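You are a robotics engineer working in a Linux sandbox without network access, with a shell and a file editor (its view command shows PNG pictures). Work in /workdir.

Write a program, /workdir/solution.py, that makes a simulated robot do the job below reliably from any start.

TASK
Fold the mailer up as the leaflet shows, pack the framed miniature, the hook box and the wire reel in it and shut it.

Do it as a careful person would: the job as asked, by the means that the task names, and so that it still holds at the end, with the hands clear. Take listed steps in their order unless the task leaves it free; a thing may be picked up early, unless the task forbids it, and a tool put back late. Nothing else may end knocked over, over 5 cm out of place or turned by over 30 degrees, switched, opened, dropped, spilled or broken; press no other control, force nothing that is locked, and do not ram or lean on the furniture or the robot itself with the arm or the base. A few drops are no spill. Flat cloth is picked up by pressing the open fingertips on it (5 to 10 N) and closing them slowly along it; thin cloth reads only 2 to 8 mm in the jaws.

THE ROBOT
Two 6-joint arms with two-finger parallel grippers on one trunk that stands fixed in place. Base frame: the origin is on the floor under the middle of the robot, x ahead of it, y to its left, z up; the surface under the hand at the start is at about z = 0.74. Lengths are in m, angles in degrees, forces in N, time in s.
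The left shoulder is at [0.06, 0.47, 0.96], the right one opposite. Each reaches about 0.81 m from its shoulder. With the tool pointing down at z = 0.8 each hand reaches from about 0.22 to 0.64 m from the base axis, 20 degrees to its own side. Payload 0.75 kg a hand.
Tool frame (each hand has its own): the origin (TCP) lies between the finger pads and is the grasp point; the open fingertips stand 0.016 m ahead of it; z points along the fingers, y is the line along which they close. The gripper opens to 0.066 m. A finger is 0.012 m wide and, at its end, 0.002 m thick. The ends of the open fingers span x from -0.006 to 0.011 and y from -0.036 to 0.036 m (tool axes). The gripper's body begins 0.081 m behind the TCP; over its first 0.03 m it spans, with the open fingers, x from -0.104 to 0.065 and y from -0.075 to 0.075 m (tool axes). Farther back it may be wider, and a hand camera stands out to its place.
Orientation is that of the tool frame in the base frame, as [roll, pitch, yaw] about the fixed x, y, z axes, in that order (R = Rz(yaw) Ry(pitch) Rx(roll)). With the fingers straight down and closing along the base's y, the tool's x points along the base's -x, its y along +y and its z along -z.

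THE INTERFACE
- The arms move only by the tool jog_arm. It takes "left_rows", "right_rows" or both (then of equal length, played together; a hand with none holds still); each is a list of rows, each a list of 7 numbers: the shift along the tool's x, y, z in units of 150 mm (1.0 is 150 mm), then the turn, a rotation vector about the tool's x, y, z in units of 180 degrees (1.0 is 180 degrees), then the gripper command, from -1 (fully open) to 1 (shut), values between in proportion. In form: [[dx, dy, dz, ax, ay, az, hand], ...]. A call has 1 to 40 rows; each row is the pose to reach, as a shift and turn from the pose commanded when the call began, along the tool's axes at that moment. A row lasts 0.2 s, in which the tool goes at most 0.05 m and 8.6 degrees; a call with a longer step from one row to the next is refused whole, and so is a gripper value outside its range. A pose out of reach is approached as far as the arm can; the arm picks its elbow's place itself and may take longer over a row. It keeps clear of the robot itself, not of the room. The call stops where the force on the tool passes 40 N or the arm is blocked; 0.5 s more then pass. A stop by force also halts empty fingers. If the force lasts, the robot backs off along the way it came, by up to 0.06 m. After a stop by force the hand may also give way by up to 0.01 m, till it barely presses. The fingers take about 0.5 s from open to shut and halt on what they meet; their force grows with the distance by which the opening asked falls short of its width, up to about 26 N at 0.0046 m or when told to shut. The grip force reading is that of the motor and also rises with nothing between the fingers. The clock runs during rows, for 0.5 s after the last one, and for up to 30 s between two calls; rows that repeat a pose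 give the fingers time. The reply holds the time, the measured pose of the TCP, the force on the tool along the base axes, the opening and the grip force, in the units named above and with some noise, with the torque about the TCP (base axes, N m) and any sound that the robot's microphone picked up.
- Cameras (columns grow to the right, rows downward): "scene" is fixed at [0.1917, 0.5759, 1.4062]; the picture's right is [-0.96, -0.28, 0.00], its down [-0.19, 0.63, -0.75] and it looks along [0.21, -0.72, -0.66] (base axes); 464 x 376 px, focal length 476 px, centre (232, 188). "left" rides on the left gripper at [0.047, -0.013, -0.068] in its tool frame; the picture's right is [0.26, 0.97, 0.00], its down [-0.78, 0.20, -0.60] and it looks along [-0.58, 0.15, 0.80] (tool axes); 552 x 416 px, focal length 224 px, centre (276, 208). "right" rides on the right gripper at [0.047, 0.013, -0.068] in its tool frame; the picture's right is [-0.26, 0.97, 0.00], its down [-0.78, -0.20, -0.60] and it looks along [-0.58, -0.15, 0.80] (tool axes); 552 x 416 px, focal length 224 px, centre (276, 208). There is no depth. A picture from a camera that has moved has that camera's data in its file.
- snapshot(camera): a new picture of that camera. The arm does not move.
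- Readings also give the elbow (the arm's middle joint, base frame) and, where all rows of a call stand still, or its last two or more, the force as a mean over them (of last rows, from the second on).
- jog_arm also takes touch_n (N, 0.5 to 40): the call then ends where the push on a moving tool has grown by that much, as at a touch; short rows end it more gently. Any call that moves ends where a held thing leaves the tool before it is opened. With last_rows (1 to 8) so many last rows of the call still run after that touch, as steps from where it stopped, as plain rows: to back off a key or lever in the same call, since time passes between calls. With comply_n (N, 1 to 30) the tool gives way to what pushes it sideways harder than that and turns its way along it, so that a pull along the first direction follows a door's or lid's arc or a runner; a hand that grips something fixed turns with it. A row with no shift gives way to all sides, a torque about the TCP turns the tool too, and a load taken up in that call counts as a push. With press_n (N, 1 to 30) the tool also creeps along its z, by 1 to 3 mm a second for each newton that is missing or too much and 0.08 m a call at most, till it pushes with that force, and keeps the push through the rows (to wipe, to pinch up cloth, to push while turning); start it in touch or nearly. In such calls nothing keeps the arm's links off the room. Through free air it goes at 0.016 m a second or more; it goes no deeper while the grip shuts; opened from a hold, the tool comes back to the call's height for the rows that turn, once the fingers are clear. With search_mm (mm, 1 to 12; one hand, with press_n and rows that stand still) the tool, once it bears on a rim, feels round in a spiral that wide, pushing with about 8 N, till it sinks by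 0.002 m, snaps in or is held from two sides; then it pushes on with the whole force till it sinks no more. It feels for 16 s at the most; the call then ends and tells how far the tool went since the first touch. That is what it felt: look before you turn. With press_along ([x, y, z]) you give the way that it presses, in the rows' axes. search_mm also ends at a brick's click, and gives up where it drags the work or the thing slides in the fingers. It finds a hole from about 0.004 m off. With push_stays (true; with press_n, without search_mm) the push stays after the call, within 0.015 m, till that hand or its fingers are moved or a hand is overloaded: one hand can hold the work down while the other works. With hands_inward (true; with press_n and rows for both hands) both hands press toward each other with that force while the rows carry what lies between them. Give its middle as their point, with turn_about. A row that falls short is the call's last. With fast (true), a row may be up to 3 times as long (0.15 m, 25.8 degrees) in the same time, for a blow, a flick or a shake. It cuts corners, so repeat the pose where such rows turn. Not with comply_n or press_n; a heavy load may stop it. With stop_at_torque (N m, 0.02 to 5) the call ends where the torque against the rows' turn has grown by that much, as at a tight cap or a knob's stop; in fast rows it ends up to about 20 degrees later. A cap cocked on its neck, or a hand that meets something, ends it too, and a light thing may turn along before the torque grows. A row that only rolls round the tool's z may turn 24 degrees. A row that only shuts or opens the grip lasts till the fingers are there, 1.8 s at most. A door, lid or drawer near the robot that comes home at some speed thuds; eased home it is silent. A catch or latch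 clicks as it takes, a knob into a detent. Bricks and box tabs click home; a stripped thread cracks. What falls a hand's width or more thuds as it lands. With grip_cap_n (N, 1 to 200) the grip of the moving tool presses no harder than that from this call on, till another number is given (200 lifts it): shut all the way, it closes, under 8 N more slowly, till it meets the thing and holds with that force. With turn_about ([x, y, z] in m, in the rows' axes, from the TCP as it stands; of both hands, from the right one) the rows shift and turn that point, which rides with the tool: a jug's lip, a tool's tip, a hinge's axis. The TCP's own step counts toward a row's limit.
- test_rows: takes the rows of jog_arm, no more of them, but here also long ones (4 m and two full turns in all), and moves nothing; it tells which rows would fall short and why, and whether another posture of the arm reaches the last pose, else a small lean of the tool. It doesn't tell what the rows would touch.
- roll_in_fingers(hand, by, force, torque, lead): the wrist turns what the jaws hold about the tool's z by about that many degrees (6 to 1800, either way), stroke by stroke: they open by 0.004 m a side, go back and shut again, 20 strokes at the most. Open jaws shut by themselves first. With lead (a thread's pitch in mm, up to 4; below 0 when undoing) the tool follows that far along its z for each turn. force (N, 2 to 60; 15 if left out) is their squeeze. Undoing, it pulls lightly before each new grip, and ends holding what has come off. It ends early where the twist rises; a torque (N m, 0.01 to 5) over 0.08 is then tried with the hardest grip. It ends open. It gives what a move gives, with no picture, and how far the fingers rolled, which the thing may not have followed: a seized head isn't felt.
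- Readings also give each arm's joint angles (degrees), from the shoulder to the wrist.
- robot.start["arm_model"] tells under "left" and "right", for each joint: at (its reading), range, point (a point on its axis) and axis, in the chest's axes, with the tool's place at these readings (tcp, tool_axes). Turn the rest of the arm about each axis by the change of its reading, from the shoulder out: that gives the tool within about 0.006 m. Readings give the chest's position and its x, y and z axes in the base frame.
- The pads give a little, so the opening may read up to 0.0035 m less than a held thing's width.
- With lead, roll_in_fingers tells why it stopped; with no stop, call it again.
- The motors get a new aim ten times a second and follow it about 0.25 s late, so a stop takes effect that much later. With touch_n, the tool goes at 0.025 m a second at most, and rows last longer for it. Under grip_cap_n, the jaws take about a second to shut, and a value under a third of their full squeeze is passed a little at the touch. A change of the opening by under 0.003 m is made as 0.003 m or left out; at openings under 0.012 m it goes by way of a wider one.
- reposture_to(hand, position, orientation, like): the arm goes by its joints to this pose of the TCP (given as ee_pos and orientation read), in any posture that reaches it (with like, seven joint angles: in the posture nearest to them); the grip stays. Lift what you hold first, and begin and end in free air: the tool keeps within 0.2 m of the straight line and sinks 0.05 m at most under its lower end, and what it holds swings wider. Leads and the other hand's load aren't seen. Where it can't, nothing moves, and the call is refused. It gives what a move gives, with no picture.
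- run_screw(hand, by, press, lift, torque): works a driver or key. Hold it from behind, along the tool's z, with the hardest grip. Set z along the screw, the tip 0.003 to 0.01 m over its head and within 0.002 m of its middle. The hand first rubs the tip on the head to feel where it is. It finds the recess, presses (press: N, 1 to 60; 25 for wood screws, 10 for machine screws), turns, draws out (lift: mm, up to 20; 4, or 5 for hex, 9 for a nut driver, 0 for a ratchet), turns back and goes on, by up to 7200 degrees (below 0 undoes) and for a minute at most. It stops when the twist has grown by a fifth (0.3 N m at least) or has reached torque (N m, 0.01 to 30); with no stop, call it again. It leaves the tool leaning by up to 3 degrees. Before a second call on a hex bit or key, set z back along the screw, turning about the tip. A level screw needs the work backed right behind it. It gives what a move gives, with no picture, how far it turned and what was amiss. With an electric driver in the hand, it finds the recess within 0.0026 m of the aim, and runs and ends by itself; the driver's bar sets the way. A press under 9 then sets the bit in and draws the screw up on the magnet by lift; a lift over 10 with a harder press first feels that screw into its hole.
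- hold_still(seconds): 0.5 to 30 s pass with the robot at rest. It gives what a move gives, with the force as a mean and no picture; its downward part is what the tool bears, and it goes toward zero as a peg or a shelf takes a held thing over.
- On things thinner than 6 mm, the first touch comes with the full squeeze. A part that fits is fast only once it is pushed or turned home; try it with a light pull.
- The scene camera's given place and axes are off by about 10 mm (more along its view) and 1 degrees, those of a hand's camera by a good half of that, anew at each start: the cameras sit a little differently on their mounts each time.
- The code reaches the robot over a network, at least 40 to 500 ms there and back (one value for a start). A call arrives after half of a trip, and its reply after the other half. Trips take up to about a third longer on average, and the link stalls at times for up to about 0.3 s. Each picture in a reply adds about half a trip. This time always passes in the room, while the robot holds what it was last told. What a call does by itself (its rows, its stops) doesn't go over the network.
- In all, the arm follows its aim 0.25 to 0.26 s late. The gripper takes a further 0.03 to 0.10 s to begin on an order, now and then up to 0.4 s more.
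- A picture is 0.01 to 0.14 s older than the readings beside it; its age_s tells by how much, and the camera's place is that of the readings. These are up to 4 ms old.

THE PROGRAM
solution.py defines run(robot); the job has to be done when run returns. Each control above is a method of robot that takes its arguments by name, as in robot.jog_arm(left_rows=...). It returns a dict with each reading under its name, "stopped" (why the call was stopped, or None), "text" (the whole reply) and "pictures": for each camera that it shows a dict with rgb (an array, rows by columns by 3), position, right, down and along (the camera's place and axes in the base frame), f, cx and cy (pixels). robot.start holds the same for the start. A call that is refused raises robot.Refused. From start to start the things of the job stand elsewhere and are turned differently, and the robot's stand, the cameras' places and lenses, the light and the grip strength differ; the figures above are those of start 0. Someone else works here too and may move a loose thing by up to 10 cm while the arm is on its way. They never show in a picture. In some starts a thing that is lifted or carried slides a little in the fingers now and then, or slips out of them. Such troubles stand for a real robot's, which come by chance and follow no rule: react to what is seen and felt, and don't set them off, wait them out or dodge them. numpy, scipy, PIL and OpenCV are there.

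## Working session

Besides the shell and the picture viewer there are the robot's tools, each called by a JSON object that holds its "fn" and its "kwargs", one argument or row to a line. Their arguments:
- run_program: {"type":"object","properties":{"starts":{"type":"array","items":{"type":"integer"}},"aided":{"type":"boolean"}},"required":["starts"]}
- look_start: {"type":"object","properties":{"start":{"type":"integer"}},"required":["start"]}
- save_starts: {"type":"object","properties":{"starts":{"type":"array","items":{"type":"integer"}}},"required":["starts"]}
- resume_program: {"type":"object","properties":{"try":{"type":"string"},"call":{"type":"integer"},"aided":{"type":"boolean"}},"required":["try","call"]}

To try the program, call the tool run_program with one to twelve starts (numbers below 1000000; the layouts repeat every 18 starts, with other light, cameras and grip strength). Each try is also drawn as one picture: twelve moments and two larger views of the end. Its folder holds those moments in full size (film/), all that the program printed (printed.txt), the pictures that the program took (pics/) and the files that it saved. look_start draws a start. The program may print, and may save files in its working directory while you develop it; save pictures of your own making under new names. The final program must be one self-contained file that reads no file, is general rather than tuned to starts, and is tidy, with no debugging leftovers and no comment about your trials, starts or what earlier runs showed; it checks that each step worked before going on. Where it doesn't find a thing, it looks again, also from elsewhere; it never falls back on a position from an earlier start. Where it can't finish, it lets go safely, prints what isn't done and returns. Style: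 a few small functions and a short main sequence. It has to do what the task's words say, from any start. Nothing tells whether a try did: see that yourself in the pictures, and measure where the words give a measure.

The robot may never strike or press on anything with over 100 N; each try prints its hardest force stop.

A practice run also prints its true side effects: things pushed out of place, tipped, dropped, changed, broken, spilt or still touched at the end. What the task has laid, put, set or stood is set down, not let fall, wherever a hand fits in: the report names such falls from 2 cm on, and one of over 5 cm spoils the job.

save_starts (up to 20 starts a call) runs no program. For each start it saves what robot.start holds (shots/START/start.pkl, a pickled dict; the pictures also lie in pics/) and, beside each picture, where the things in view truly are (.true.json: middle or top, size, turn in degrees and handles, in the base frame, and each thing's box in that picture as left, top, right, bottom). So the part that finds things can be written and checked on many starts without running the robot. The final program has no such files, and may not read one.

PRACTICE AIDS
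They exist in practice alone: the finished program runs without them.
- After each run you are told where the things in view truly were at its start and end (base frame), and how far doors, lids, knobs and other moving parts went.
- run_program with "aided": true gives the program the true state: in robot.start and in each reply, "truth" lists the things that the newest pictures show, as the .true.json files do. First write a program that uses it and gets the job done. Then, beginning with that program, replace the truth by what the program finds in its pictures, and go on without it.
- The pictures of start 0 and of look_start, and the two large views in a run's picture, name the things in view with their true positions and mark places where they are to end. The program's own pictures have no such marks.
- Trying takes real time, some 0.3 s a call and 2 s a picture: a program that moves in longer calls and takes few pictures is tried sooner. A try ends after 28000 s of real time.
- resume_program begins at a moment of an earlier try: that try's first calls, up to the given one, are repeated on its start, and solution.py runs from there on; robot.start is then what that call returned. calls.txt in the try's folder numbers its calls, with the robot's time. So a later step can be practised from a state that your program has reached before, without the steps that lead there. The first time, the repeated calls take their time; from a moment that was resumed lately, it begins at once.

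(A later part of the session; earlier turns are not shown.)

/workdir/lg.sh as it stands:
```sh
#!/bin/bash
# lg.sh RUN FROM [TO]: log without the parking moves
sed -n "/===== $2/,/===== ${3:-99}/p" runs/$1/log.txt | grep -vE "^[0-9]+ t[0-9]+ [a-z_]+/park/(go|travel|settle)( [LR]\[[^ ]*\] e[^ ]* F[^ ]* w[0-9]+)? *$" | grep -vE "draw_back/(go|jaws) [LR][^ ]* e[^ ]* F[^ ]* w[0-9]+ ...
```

```bash
cd /workdir; for r in 167 174 160 161; do echo "--- $r"; W=200 ./lg.sh 074_start$r 10 | tail -n +13 | grep -v snap | head -24; done
```

```text
--- 167
718 park/travel R[-55,-200,174] e[0,0,-1] F[4,2,0] w66 Li=93
# look err [ 0.2 -0.1 -0.4] Lt 80/88 Lw 99/94 Li 99/92 tuck 77/56 
# look err [ 0.5 -0.  -0. ] Lt 80/88 Lw 99/94 Li 99/92 tuck 77/56 
727 shut_lid/go R[-29,-15,136] e[-1,0,-1] F[0,1,3] w55 lid=42
728 shut_lid/go R[-23,-12,116] e[-8,3,-2] F[-2,-1,5] w35 Lt=90 Li=91 back=88 lid=48 tuck=110
729 shut_lid/go R[-40,-12,82] e[-7,3,0] F[-2,1,4] w39 lid=69 tuck=104 F[-1,35,-179,11,0]
730 shut_lid/go R[-63,-15,71] e[0,0,0] F[-1,1,6] w66 Lt=93 Li=88 lid=92 tuck=88
731 shut_lid/wait L[1,97,66] e[-1,0,0] F[2,-1,17] w0 Lt=95 Li=86
732 shut_lid/go R[-57,-15,102] e[0,0,-1] F[0,0,-2] w66 
733 park/go R[-57,-15,129] e[0,0,-1] F[0,0,-3] w66 back=91
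# look err [ 0.8 -0.5 -0.9] Lt 80/95 Lw 99/94 Li 99/85 lid 84/92 
747 park/go L[-1,97,125] e[-3,0,-5] F[1,0,-5] w0 M[-2,25,0,33,18] F[-3,54,181,52,18] H[30,-14,-90,31,18] W[-16,-17,116,30,18]
748 park/travel L[-56,200,174] e[-1,0,-1] F[3,-4,-1] w66 Lt=93 Rw=89 M[-64,179,1,56,30] F[-59,167,-174,61,30] H[-28,120,-89,31,30] W[-73,111,114,33,30]
750 press/go R[-32,-15,76] e[-2,0,-1] F[1,0,2] w0 
751 press/go R[-34,-19,57] e[-4,-4,-8] F[2,2,1] w0 
# PRINT 10 TROUBLE the fingertips do not rest where they should
754 draw_back/go L[-60,229,235] e[-1,1,-3] F[0,0,-5] w66 Lt=77 Li=102 M[-77,255,-4,104,54] F[-73,243,-172,103,54] H[-45,212,-95,55,54] W[-89,204,119,57,54]
755 park/go L[-60,230,236] e[-1,1,-3] F[1,-1,-5] w66 H[-46,214,-95,55,54]
756 park/travel L[-56,199,174] e[-1,-1,-1] F[1,1,2] w66 M[-53,193,-1,1,0] F[-52,185,-176,11,0] H[-21,129,-91,11,0] W[-66,123,110,11,0]
# look err [ 1.6 -0.6  0. ] lid 84/91 Lw 99/93 
762 press_wall_top/go L[-3,99,75] e[-3,1,-1] F[-3,1,2] w0 
763 press_wall_top/go L[-1,98,68] e[-1,-1,2] F[1,0,17] w0 Lt=80 Li=99
767 press/go R[-32,-15,76] e[-2,0,-1] F[-1,-3,1] w0 Q[74,71,17,-12,74,78] 
768 press/go R[-33,-16,64] e[-3,-1,-1] F[1,4,10] w0 Q[74,70,21,-12,71,78] 
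--- 174
709 tip_lid/go R[27,-15,213] e[0,0,-2] F[0,0,-3] w0 back=91 lid=36
711 park/travel R[-56,-200,174] e[-1,0,-1] F[3,3,0] w66 Lt=90
717 park/go R[0,-230,173] e[0,0,-2] F[-4,-1,0] w66 Lt=92
718 park/travel R[-56,-199,173] e[-1,1,-2] F[3,2,0] w66 Li=88
# look err [ 1.8 -0.2  0.6] Lt 80/94 Li 99/86 tuck 68/57 
# look err [ 1.5 -0.1  0.8] Lt 80/94 Li 99/86 tuck 67/57 
727 shut_lid/go R[-27,-14,135] e[1,1,-2] F[1,1,2] w55 lid=41
728 shut_lid/go R[-23,-10,117] e[-8,5,0] F[-1,1,4] w35 lid=47 tuck=111
729 shut_lid/go R[-40,-10,83] e[-6,5,0] F[-2,1,5] w39 lid=68 tuck=107 H[35,-34,-90,11,0]
730 shut_lid/go R[-61,-15,71] e[1,0,-1] F[1,2,7] w66 lid=91 tuck=88
731 shut_lid/wait L[0,98,66] e[-2,1,0] F[1,-1,15] w0 
732 shut_lid/go R[-58,-15,102] e[-1,0,-2] F[-1,0,-3] w66 
741 park/travel R[-55,-200,174] e[0,0,-1] F[4,3,-1] w66 W[-14,-38,-79,11,0]
742 more_views/travel R[-15,-110,229] e[0,0,-1] F[-2,-5,-1] w66 Lt=95
# look err [ 1.8  0.6 -0. ] Lt 80/95 Li 99/85 lid 84/91 Rt 91/80 
747 park/go L[1,97,126] e[-2,0,-4] F[1,0,-5] w0 M[3,24,0,34,18] F[8,53,180,53,18] H[36,-13,-90,32,18] W[-13,-18,-79,31,18]
748 park/travel L[-56,202,173] e[-1,2,-2] F[4,-3,-2] w66 Rw=88 M[-63,176,0,58,30] F[-53,165,-173,61,30] H[-29,118,-90,31,30] W[-75,109,-81,36,30]
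750 press/go R[-31,-16,74] e[0,-1,-3] F[1,1,3] w0 
751 press/go R[-33,-20,56] e[-2,-5,-9] F[1,0,1] w0 
# PRINT 10 TROUBLE the fingertips do not rest where they should
754 draw_back/go L[-60,228,235] e[-1,0,-4] F[0,-1,-5] w66 Lt=75 Li=104 M[-77,255,-8,105,56] F[-68,243,-173,103,56] H[-48,213,-98,53,56] W[-95,204,-83,56,56]
755 park/go L[-60,229,237] e[0,0,-2] F[1,-1,-5] w66 M[-77,257,-8,107,57] F[-68,246,-172,104,57] H[-48,216,-98,54,57] W[-95,207,-83,57,57]
756 park/travel L[-57,201,175] e[-2,1,0] F[1,-1,3] w66 Lt=74 M[-52,197,-2,1,0] F[-42,190,-179,11,0] H[-20,132,-92,11,0] W[-68,128,-83,11,0]
758 park/travel R[-56,-200,174] e[-1,0,-1] F[3,3,0] w66 Li=106
--- 160
762 park/go R[28,-15,216] e[1,0,1] F[3,3,-1] w0 Lt=81
769 park/go R[1,-230,175] e[1,0,0] F[-3,-2,-1] w66 Li=97
# look err [-0.3  0.2 -0.3] Lw 87/97 tuck 68/55 
# look err [-0.5 -0.3 -0.3] Lw 87/97 tuck 68/55 
779 shut_lid/go R[-28,-15,135] e[0,0,-3] F[1,2,3] w55 lid=41
780 shut_lid/go R[-22,-13,116] e[-7,2,-2] F[-2,1,4] w35 Lt=84 lid=48 tuck=111
781 shut_lid/go R[-39,-12,82] e[-5,3,0] F[-1,2,4] w36 lid=68 tuck=108
782 shut_lid/go R[-62,-16,69] e[1,-1,-2] F[1,3,5] w66 Li=95 lid=91 tuck=88
783 shut_lid/wait L[2,99,68] e[1,1,2] F[2,-1,18] w0 
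784 shut_lid/go R[-57,-15,102] e[0,0,-1] F[2,2,-1] w66 
# look err [-0.2  0.4  0.1] Lw 87/97 lid 84/91 
800 park/travel L[-56,201,175] e[-1,1,0] F[3,-4,-1] w66 Ri=99
802 press/go R[-30,-16,75] e[0,-1,-3] F[1,1,2] w0 
803 press/go R[-31,-18,61] e[-1,-3,-4] F[1,1,5] w0 F[2,41,1,11,0]
# state Lt=84 Lo=90 Li=95 Lbe=90 Lfe=90 Lw=97 back=91 front=89 lid=92 Ri=99 Rt=80 Rbe=90 Rw=97 Ro=90 Rfe=90 tuck=88 spot [369.4 -16.9  -0.5] cpu 2
--- 161
# look err [-0.4  1.4  0.2] Lt 80/86 tuck 69/56 Rw 86/98 
# look err [-0.6  1.4  0.3] Lt 80/86 tuck 69/56 Rw 86/98 
753 shut_lid/go R[-29,-15,136] e[-1,0,-2] F[1,0,3] w55 lid=42
754 shut_lid/go R[-21,-12,116] e[-6,3,-1] F[-2,1,4] w35 lid=48 tuck=110
755 shut_lid/go R[-38,-12,81] e[-5,3,-1] F[-1,1,3] w37 lid=69 tuck=107 M[-3,1,0,1,0]
756 shut_lid/go R[-61,-14,70] e[1,1,-1] F[1,4,7] w65 Lt=86 lid=91 tuck=88
757 shut_lid/wait L[2,96,67] e[1,0,1] F[1,0,17] w0 
758 shut_lid/go R[-57,-14,102] e[0,1,-1] F[0,1,-2] w66 
# look err [-1.2  0.6  0.7] Lt 80/86 lid 85/91 
776 press/go R[-32,-14,75] e[-2,1,-2] F[0,0,2] w0 
777 press/go R[-33,-14,62] e[-2,1,-3] F[0,0,6] w0 
# state Lt=85 Li=94 Lo=90 Lbe=90 Lfe=90 Ri=96 Rt=83 Lw=98 Ro=90 Rbe=90 back=91 Rw=98 lid=92 tuck=88 Rfe=90 front=89 spot [371.7 -11.5   0.2] cpu 2
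```

```bash
cd /workdir; ls runs/074_start162 runs/074_start162/film; ls runs/074_start162/pics | tail -22; grep -nE "^7[4-7][0-9] " runs/074_start162/log.txt | cut -c1-200 | sed -n 1,45p
```

```text
runs/074_start162:
calls.txt
film
film.png
log.txt
pics
printed.txt
shots.pkl
solution.py
stage1.pkl
stage10.pkl
stage2.pkl
stage3.pkl
stage4.pkl
stage5.pkl
stage6.pkl
stage7.pkl
stage8.pkl
stage9.pkl
stage99.pkl
start.pkl

runs/074_start162/film:
00_0s.png
01_43s.png
02_99s.png
03_142s.png
04_240s.png
05_341s.png
06_526s.png
07_727s.png
08_902s.png
09_1055s.png
10_1303s.png
11_1522s.png
760_left.json
760_left.png
769_left.json
769_left.png
774_right.json
774_right.png
784_right.json
784_right.png
787_right.json
787_right.png
792_right.json
792_right.png
796_right.json
796_right.png
808_right.json
808_right.png
811_right.json
811_right.png
816_right.json
816_right.png
832_left.json
832_left.png
709:740 t1430 bend/shut_lid/go R[-38,-11,82] e[-4,4,0] F[-3,0,4] w39 Li=90 lid=69 tuck=103
710:741 t1435 bend/shut_lid/go R[-61,-15,70] e[1,0,-1] F[0,1,4] w66 Lt=91 Li=88 lid=92 tuck=88
711:742 t1447 bend/shut_lid/wait L[2,98,66] e[-1,0,0] F[2,-2,15] w0 Lt=95 Li=86
712:743 t1450 bend/shut_lid/go R[-57,-16,103] e[0,-1,0] F[-1,0,-2] w66 
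713:744 t1451 shut_lid/park/go R[-55,-15,129] e[2,0,-1] F[0,1,-2] w66 back=91
714:745 t1455 shut_lid/park/travel R[-55,-199,174] e[0,1,-1] F[4,3,-1] w66 
715:747 t1456 look/more_views/snap 
716:748 t1461 look/more_views/travel R[0,-230,174] e[0,0,-1] F[-3,-2,-1] w66 
717:750 t1462 look/more_views/snap 
718:751 t1463 more_views/park/go R[0,-230,174] e[0,0,-1] F[-1,0,0] w66 
719:752 t1467 more_views/park/travel R[-56,-200,173] e[-1,0,-1] F[3,3,-1] w66 
720:753 t1470 look/more_views/travel R[-14,-110,229] e[1,0,-1] F[-2,-5,-2] w66 
721:755 t1471 look/more_views/snap 
722:756 t1472 more_views/park/go R[-14,-109,229] e[1,1,-1] F[-2,-5,0] w66 
723:757 t1474 more_views/park/travel R[-55,-200,173] e[0,0,-2] F[3,3,1] w66 
725:758 t1477 let_go/park/go L[3,96,127] e[-1,0,-3] F[1,0,-4] w0 M[5,22,0,34,18] F[6,43,-179,51,18] W[-10,-19,97,31,19]
726:759 t1479 let_go/park/travel L[-56,200,174] e[-1,0,-1] F[4,-3,-1] w66 Lt=93 Rw=89 M[-60,174,1,57,29] F[-50,154,-177,55,29] W[-69,107,91,34,29]
727:760 t1482 feel_lid/press/travel R[-32,-15,123] e[-1,0,-2] F[-2,-5,-1] w0 W[-70,109,91,33,29]
728:761 t1483 feel_lid/press/go R[-32,-14,75] e[-2,1,-2] F[0,1,3] w0 M[-62,175,1,57,29] F[-52,155,-177,55,29]
729:762 t1485 feel_lid/press/go R[-35,-17,57] e[-5,-2,-8] F[0,0,2] w0 
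731:763 t1486 let_go/draw_back/go L[-58,201,174] e[-3,1,-1] F[1,-2,-2] w66 
732:764 t1486 let_go/draw_back/jaws L[-58,201,174] e[-3,1,-1] F[2,-1,-2] w66 
733:765 t1488 let_go/draw_back/go L[-58,229,238] e[1,1,-1] F[0,-1,-4] w66 Lt=80 Li=99 M[-71,243,-3,107,50] F[-60,225,-175,98,50] W[-82,189,87,63,50]
734:766 t1490 let_go/park/go L[-59,229,239] e[1,1,0] F[1,-1,-4] w66 M[-71,245,-3,108,51] F[-61,227,-175,98,51] W[-82,192,87,63,51]
735:767 t1491 let_go/park/travel L[-55,200,175] e[0,0,0] F[0,0,2] w66 Lt=78 M[-49,185,0,1,0] F[-40,166,177,11,0] W[-61,115,91,11,0]
736:768 t1493 let_go/park/go R[-34,-13,128] e[-3,2,-2] F[-1,-1,-3] w0 
737:769 t1496 let_go/park/travel R[-55,-200,175] e[0,0,0] F[3,2,-1] w66 Li=101
738:771 t1497 look/more_views/snap 
740:772 t1500 held/press_wall_top/travel L[-8,141,108] e[0,0,0] F[1,0,2] w0 
741:773 t1502 held/press_wall_top/go L[1,100,75] e[1,2,-1] F[-3,2,2] w0 
742:774 t1504 held/press_wall_top/go L[1,98,68] e[1,0,2] F[3,-2,17] w0 Lt=83 Li=96
743:775 t1506 let_go/park/go L[-1,99,131] e[-1,0,1] F[0,0,-3] w0 
744:776 t1509 let_go/park/travel L[-56,201,175] e[-1,1,0] F[3,0,0] w66 
745:777 t1513 feel_lid/press/travel R[-32,-20,121] e[-1,-1,-3] F[-3,-8,0] w0 
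746:778 t1515 feel_lid/press/go R[-31,-16,72] e[-1,-1,-5] F[-1,-1,2] w0 
747:779 t1516 feel_lid/press/go R[-31,-16,62] e[-1,-1,-3] F[3,5,9] w0 
```

```bash
cd /workdir; for d in runs/069_* runs/074_*; do echo "$d: $(sed -n '/===== 10/,$p' $d/log.txt | grep -E 'press_wall_top/go|tip_lid/wait|shut_lid/wait' | head -4 | tail -3 | grep -oE 'L\[[^ ]* e[^ ]* F[^ ]*' | tr '\n' '|') Lt: $(sed -n '/===== 10/,$p' $d/log.txt | grep -v '^#' | grep -oE 'Lt=[0-9]+' | sed 's/Lt=//' | tr '\n' ' ')"; done
```

```text
runs/069_start111: L[1,99,67] e[1,0,1] F[2,-2,17]|L[1,98,67] e[1,1,1] F[3,-3,18]|L[1,99,67] e[0,1,1] F[2,0,18]| Lt: 
runs/069_start143: L[0,98,67] e[0,0,1] F[1,-1,16]|L[1,98,67] e[0,0,1] F[1,-1,16]|L[1,98,66] e[-1,0,0] F[3,-1,16]| Lt: 83 85 87 88 90 
runs/069_start144: L[0,98,68] e[0,0,2] F[3,-3,14]|L[1,97,68] e[0,0,2] F[1,-2,15]|L[1,98,67] e[-1,0,1] F[0,0,16]| Lt: 82 83 85 
runs/069_start145: L[0,99,67] e[0,1,1] F[2,-1,17]|L[0,99,67] e[0,1,1] F[1,-1,17]|L[0,98,67] e[-1,1,1] F[-1,0,18]| Lt: 
runs/069_start149: L[-1,96,67] e[-1,-2,1] F[4,-5,15]|L[-2,96,66] e[-2,-2,0] F[3,-3,16]|L[-2,96,65] e[-4,-1,-1] F[1,-3,16]| Lt: 82 85 87 88 91 93 95 
runs/069_start150: L[0,99,67] e[0,0,1] F[1,-2,14]|L[0,97,67] e[-1,0,1] F[0,0,16]|L[1,98,67] e[-1,0,1] F[1,0,17]| Lt: 84 
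runs/069_start151: L[0,99,67] e[0,0,1] F[0,0,17]|L[-1,98,67] e[0,1,1] F[0,0,20]|L[-1,98,67] e[-1,0,1] F[1,0,19]| Lt: 
runs/069_start153: L[0,99,67] e[0,0,1] F[2,-1,18]|L[0,100,67] e[0,0,1] F[2,-1,18]|L[1,100,67] e[-1,0,1] F[0,0,19]| Lt: 
runs/069_start154: L[0,98,68] e[0,0,2] F[0,-1,17]|L[0,99,68] e[-1,0,2] F[0,0,17]|L[0,98,67] e[-1,0,1] F[2,0,16]| Lt: 83 
runs/069_start156: L[1,98,68] e[1,0,2] F[5,-4,15]|L[0,98,68] e[0,0,2] F[3,-2,16]|L[0,99,67] e[-1,1,1] F[2,-1,18]| Lt: 84 
runs/069_start158: L[1,99,66] e[1,1,0] F[4,-2,14]|L[1,98,65] e[0,1,-1] F[2,-2,15]|L[1,98,65] e[-1,1,-1] F[2,-1,15]| Lt: 
runs/069_start159:  Lt: 
runs/074_start160: L[2,99,69] e[2,0,3] F[2,-1,17]|L[2,99,69] e[2,0,3] F[2,-2,18]|L[2,99,68] e[1,1,2] F[2,-1,18]| Lt: 81 84 
runs/074_start161: L[1,98,67] e[1,-1,1] F[1,0,18]|L[1,96,67] e[1,0,1] F[2,0,18]|L[2,96,67] e[1,0,1] F[1,0,17]| Lt: 86 
runs/074_start162: L[1,99,67] e[1,0,1] F[2,-1,14]|L[2,98,67] e[0,0,1] F[2,-2,16]|L[2,98,66] e[-1,0,0] F[2,-2,15]| Lt: 84 86 88 90 91 95 93 80 78 83 
runs/074_start163: L[1,99,68] e[1,0,2] F[4,-4,14]|L[0,97,68] e[-1,0,2] F[3,-2,17]|L[1,98,68] e[-1,1,2] F[1,-1,16]| Lt: 
runs/074_start164: L[1,99,67] e[1,0,1] F[2,-2,14]|L[1,97,67] e[1,0,1] F[1,-2,15]|L[1,98,67] e[0,0,1] F[1,0,16]| Lt: 
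runs/074_start165: L[1,99,68] e[1,0,2] F[2,-1,17]|L[0,98,68] e[1,1,2] F[1,0,19]|L[0,99,68] e[0,1,2] F[1,0,19]| Lt: 
runs/074_start167: L[0,98,68] e[0,0,2] F[2,-1,17]|L[1,97,68] e[0,0,2] F[2,-1,18]|L[1,97,66] e[-1,0,0] F[2,-1,17]| Lt: 83 85 86 88 90 93 95 93 77 80 
runs/074_start170: L[2,98,68] e[2,-1,2] F[6,-5,15]|L[1,99,68] e[2,0,2] F[4,-3,16]|L[2,99,67] e[1,1,1] F[2,-1,18]| Lt: 84 86 87 
runs/074_start172: L[1,99,67] e[1,0,1] F[4,-4,15]|L[0,98,67] e[0,0,1] F[3,-2,16]|L[0,99,66] e[-1,1,0] F[1,0,17]| Lt: 84 86 89 
runs/074_start174: L[0,98,68] e[0,0,2] F[3,-4,16]|L[-1,98,67] e[-1,0,1] F[3,-4,16]|L[0,98,66] e[-2,1,0] F[1,-1,15]| Lt: 84 85 88 90 92 93 95 75 74 79 82 
runs/074_start175: L[0,98,68] e[0,0,2] F[1,1,18]|L[0,97,68] e[0,0,2] F[2,-1,18]|L[1,98,68] e[-1,0,2] F[1,1,19]| Lt: 
runs/074_start177: L[1,98,68] e[1,-1,2] F[2,-2,16]|L[0,99,68] e[0,0,2] F[1,-1,16]|L[0,99,68] e[-1,0,2] F[0,-1,16]| Lt: 
```

```bash
cd /workdir; for d in runs/074_*; do echo "--- $d  $(tail -1 $d/calls.txt | cut -c1-60)"; grep -E "PRINT|STOP|stopped|REACH|refus" $d/log.txt | cut -c1-200; done; cat src/dev.py | sed -n 1,128p
```

```text
--- runs/074_start160  805 1620.2 s jog_arm
387 t775 roll_wall/rock_wall/go L[-2,98,40] e[0,0,-8] F[0,-1,0] w15 !stopped in row 5 (left hand): the held thing left the tool; the commanded pose is now the measured one Lt=69 Li=100 M[-4,6,0,3,1]
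441 t894 roll_wall/rock_wall/go R[-5,-97,45] e[-3,1,-3] F[1,0,0] w15 !stopped in row 7 (right hand): the held thing left the tool; the commanded pose is now the measured one Ri=92 Rt=78 M[-6,4,0,6,2]
472 t950 fetch/carry/go L[93,257,41] e[106,22,-3] F[0,0,0] w0 !stopped in row 8 (left hand): the held thing left the tool; the commanded pose is now the measured one F[132,273,0,8,0]
# PRINT the framed miniature is not in the fingers
--- runs/074_start161  779 1639.8 s jog_arm
387 t806 roll_wall/rock_wall/go L[-3,97,39] e[-1,-1,-9] F[1,-1,-1] w15 !stopped in row 5 (left hand): the held thing left the tool; the commanded pose is now the measured one Lt=70 Li=100 M[-3,2,0,3,1
441 t928 roll_wall/rock_wall/go R[-3,-97,37] e[-1,1,-11] F[-2,-2,-1] w15 !stopped in row 5 (right hand): the held thing left the tool; the commanded pose is now the measured one Ri=103 Rt=70 M[-4,0,0,
--- runs/074_start162  781 1521.5 s jog_arm
# PRINT 10 TROUBLE the fingertips do not rest where they should
--- runs/074_start163  772 1533.3 s jog_arm
405 t793 roll_wall/rock_wall/go L[-1,99,36] e[1,1,-12] F[1,-1,1] w15 !stopped in row 5 (left hand): the held thing left the tool; the commanded pose is now the measured one Lt=69 Li=102
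458 t912 bend/roll_wall/jaws R[-1,-99,23] e[1,-4,-1] F[-1,-1,0] w15 !stopped in row 1 (right hand): the held thing left the tool; the commanded pose is now the measured one Rt=70 Ri=107
--- runs/074_start164  754 1771.6 s jog_arm
387 t900 roll_wall/rock_wall/go L[-2,98,38] e[0,0,-10] F[1,-3,0] w15 !stopped in row 5 (left hand): the held thing left the tool; the commanded pose is now the measured one Lt=71 Li=101 M[6,-4,-1,2,0]
441 t1039 roll_wall/rock_wall/go R[-4,-99,40] e[-2,-1,-8] F[-1,-1,0] w15 !stopped in row 6 (right hand): the held thing left the tool; the commanded pose is now the measured one Ri=98 Rt=72 M[4,-5,-1,
--- runs/074_start165  754 1503.1 s jog_arm
387 t762 roll_wall/rock_wall/go L[-1,97,37] e[1,-1,-11] F[1,-1,0] w16 !stopped in row 5 (left hand): the held thing left the tool; the commanded pose is now the measured one Lt=68 Li=101 M[-1,0,-1,3,1
441 t879 roll_wall/rock_wall/go R[-2,-99,33] e[0,-1,-15] F[0,-1,0] w15 !stopped in row 5 (right hand): the held thing left the tool; the commanded pose is now the measured one Ri=101 Rt=71 M[-5,2,-1,3
--- runs/074_start167  770 1462.1 s jog_arm
387 t723 roll_wall/rock_wall/go L[-1,97,34] e[1,-1,-14] F[1,-3,0] w15 !stopped in row 4 (left hand): the held thing left the tool; the commanded pose is now the measured one Lt=72 Li=99
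440 t834 bend/roll_wall/jaws R[-3,-97,24] e[-1,-2,0] F[0,0,1] w15 !stopped in row 1 (right hand): the held thing left the tool; the commanded pose is now the measured one Ri=106 Rt=74
# PRINT 10 TROUBLE the fingertips do not rest where they should
--- runs/074_start170  806 1516.9 s jog_arm
444 t852 roll_wall/rock_wall/go R[-1,-98,43] e[1,0,-5] F[1,1,-1] w15 !stopped in row 6 (right hand): the held thing left the tool; the commanded pose is now the measured one Ri=99 Rt=80 M[-2,6,1,3,1]
# PRINT the framed miniature is not in the fingers
--- runs/074_start172  771 1780.3 s jog_arm
# PRINT the framed miniature is not in the fingers
--- runs/074_start174  770 1487.3 s jog_arm
387 t745 roll_wall/rock_wall/go L[-3,100,45] e[-1,2,-3] F[1,0,0] w14 !stopped in row 7 (left hand): the held thing left the tool; the commanded pose is now the measured one Ro=2 Lt=72 Li=99 M[3,2,0,4,
442 t859 roll_wall/rock_wall/go R[-5,-97,42] e[-3,1,-6] F[0,0,-2] w15 !stopped in row 7 (right hand): the held thing left the tool; the commanded pose is now the measured one Ri=97 Rt=75 M[1,-1,0,10,5
# PRINT 10 TROUBLE the fingertips do not rest where they should
--- runs/074_start175  759 1492.7 s jog_arm
386 t743 bend/roll_wall/jaws L[0,97,25] e[2,2,1] F[0,-2,0] w15 !stopped in row 1 (left hand): the held thing left the tool; the commanded pose is now the measured one Lt=71 Li=104 M[-5,0,-1,1,0]
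446 t877 bend/roll_wall/jaws R[0,-98,25] e[2,-3,1] F[-1,-2,0] w15 !stopped in row 1 (right hand): the held thing left the tool; the commanded pose is now the measured one Ri=99 Rt=80 M[-6,2,1,1,0]
--- runs/074_start177  798 1516.0 s jog_arm
386 t737 bend/roll_wall/jaws L[0,97,25] e[2,2,1] F[0,-2,-1] w15 !stopped in row 1 (left hand): the held thing left the tool; the commanded pose is now the measured one Lt=70 Li=104 back=84 M[7,-3,-1,1
440 t848 bend/roll_wall/jaws R[-1,-97,24] e[1,-2,0] F[-1,0,0] w15 !stopped in row 1 (right hand): the held thing left the tool; the commanded pose is now the measured one Ri=100 Rt=72


# ================================================================ development harness
import pickle, sys, time, traceback, base64
np.set_printoptions(precision=1, suppress=True, linewidth=200)
def short(n):
    if not n.startswith('mailer '): return None
    n = n[7:].replace('lid wing', 'wing')
    return {'front wall': 'front', 'back wall': 'back', 'tuck flap': 'tuck'}.get(n, n)
def tiny(n): return n if ' ' not in n else n[0].upper() + {'outer wall': 'o', 'wall top': 't', 'inner wall': 'i', 'front ear': 'fe', 'back ear': 'be', 'wing': 'w'}[n.split(' ', 1)[1]]
def ints(v): return ','.join(str(int(round(x))) for x in v)
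class Spy:
    def __init__(s, robot):
        s.r, s.start, s.Refused = robot, robot.start, robot.Refused
        s.n, s.job, s.angles, s.told, s.spots, s.toldspots, s.shots, s.clock = 0, None, {}, {}, {}, {}, [], robot.start['clock']
        open('log.txt', 'w'); s.log = open('log.txt', 'a', buffering=1); s.note(robot.start)
    def note(s, r):
        s.clock = r.get('clock', s.clock)
        for t in r.get('truth', []):
            if 'now' in t: s.angles[short(t['name'])] = t['now']
            elif not short(t['name']): s.spots[t['name']] = vec(t['centre'][0] * 1000, t['centre'][1] * 1000, t['yaw'] + 90 * (t['name'] == 'mailer'), t['centre'][2] * 1000 - TABLE, t.get('tilt', 0))
    def changes(s):
        o = []
        for n, a in s.angles.items():
            if abs(a - s.told.get(n, 0)) > 1.5: o.append(f'{tiny(n)}={a:.0f}'); s.told[n] = a
        for n, p in s.spots.items():
            if abs(p - s.toldspots.get(n, 0 * p)).max() > 1.5:
                s.toldspots[n] = p
                if s.job: axes, origin = placed(s.job.spot); p = np.r_[(axes.T @ (vec(p[0], p[1], 0) - origin))[:2], p[2] - s.job.spot[2], p[3:]]
                o.append(f'{n[0].upper()}[{ints(p)}]')
        return ' '.join(o)
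    def __getattr__(s, name):
        def call(**kw):
            f, who = sys._getframe(1), []
            while f:
                if f.f_code.co_name not in ('call', 'play', 'run', '<genexpr>', '<listcomp>', '<lambda>', 'stage') and f.f_globals is globals(): who.append(f.f_code.co_name)
                f = f.f_back
            who = '/'.join(who[:3][::-1])
            try: r = getattr(s.r, name)(**kw)
            except s.Refused as e:
                s.n += 1; s.log.write(f'{s.n} {who} REFUSED {e}\n'); raise
            s.n += 1; s.note(r); o = ''
            if name == 'snapshot':
                c = kw['camera']
                s.shots.append(dict(n=s.n, cam=c, who=who, pic={k: v for k, v in r['pictures'][c].items() if k != 'rgb'}, angles=dict(s.angles), spots=dict(s.spots), seen=[t['name'] for t in r.get('truth', [])],
                                    belief=(s.job.spot.copy(), dict(s.job.angles), dict(s.job.things)), expected=dict(s.job.expected)))
                pickle.dump(s.shots, open('shots.pkl', 'wb'))
            elif s.job:
                for a in s.job.arms:
                    if a.name + '_rows' in kw or (name == 'hold_still' and kw['seconds'] > 0.6 and a.gap < 60):
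                        a.read(r); o += f' {a.name[0].upper()}[{ints(a.pose()[0])}] e[{ints(a.lag())}] F[{ints(placed(s.job.spot)[0].T @ a.force)}] w{a.width:.0f}'
                        if joint_room(a.q) < 2: o += f' Q[{ints(np.degrees(a.q))}]'
                o += ''.join(' !' + l[:150] for l in r['text'].split('\n') if l.strip() and not l.startswith(('stops so far', 'clock', 'left_', 'right_', 'chest', 'left joints', 'right joints')))
            c = s.changes()
            if not (name == 'hold_still' and not o and not c): s.log.write(f'{s.n} t{s.clock:.0f} {who}{o} {c}\n')
            return r
        return call
def say(job, *a):
    t = ' '.join(map(str, a)); job.robot.log.write('# ' + t + '\n')


# ---- truth-checked looks, stage saves
USE_TRUTH, RESUME, LAST = False, None, 99
def believed(job, spot):
    """a true spot in the frame that the calibration settled on"""
    (A, a), (B, b) = placed(job.frames[0]), placed(job.frames[1])
    return vec(*(B @ A.T @ (placed(spot)[1] - a) + b)[:2], spot[2] + job.frames[1][2] - job.frames[0][2])
real_look = look
def look(arm):
    job, spy = arm.job, arm.job.robot
    expected, before = dict(job.expected), dict(job.angles)
    spy.context = dict(expected=expected)
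    if type(spy.r).__name__ == 'Fake':
        job.angles |= job.expected; job.expected = {}; return
    try: real_look(arm)
    except Trouble:
        if not USE_TRUTH: raise
        say(job, 'LOOK FAILED'); job.expected = {}
    if 'mailer' not in spy.spots: return
    true, seen = believed(job, spy.spots['mailer']), [short(n) for n in spy.shots[-1]['seen']]
    e = job.spot - true; bad = {n: (job.angles[n], spy.angles[n]) for n in seen if n in spy.angles and abs(job.angles[n] - spy.angles[n]) > 5}
    wrong = np.linalg.norm(e[:2]) > 3 or abs(e[2]) > 1.5
    say(job, 'look err', e, *[f'{tiny(n)} {a:.0f}/{b:.0f}' for n, (a, b) in bad.items()], 'WRONG' * int(wrong))
    if USE_TRUTH:
        if wrong: job.spot = true
        for n in seen:
            if n in spy.angles and (n in expected or job.angles[n] or abs(spy.angles[n]) > 3): job.angles[n] = spy.angles[n]
        for n in expected:
            if n not in seen: job.angles[n] = expected[n]
real_in_box = things_in_box
def things_in_box(arm):
    found = real_in_box(arm); say(arm.job, 'in box', sorted(found)); return found
real_tipped = lies_on_lid
def lies_on_lid(view):
    r = real_tipped(view)
    if r: print('TIPPED')
    return r
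def save(job, k):
    spy = job.robot; job.robot = None
    pickle.dump((spy.n, k, pickle.dumps(job.__dict__ | dict(arms=None, left=job.left.__dict__ | dict(job=None), right=job.right.__dict__ | dict(job=None))), spy.angles, spy.spots), open(f'stage{k}.pkl', 'wb')); job.robot = spy
def run(robot):
    spy = Spy(robot); first = 0
    pickle.dump(robot.start, open('start.pkl', 'wb'))
    if RESUME:
        n, first, state, spy.angles, spy.spots = pickle.loads(RESUME); state = pickle.loads(state); spy.n = n; spy.note(robot.start)
        job = Job.__new__(Job); job.__dict__.update(state); job.robot = spy
        for h in 'left', 'right':
            arm = Arm.__new__(Arm); arm.__dict__.update(state[h]); arm.job = job; arm.__dict__.setdefault('sure', True); setattr(job, h, arm)
        job.arms = job.left, job.right
        if not hasattr(job, 'creased'): job.creased = set()
        if not hasattr(job, 'room'): job.room = room_map(without_things(job.table))
    else: job = Job(spy)
    spy.job = job
    for k, (name, step) in list(enumerate(STEPS.items()))[first:LAST + 1]:
        if k: save(job, k)
        say(job, '=====', k, name); t = time.process_time()
        for i in range(TRIES):
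            try: step(job); break
            except Trouble as e:
                print(k, 'TROUBLE', e); hands_off(job)
        else: break
        if k == 0 and 'mailer' in spy.spots: job.frames = spy.spots['mailer'].copy(), job.spot.copy()
        say(job, 'state', *[f'{tiny(n)}={a:.0f}' for n, a in spy.angles.items() if abs(a) > 1], 'spot', job.spot, f'cpu {time.process_time() - t:.0f}')
    save(job, 99)
TRIES = 3
_print = print
def print(*a):
    _print(*a); open('log.txt', 'a').write('# PRINT ' + ' '.join(map(str, a)) + '\n')
```

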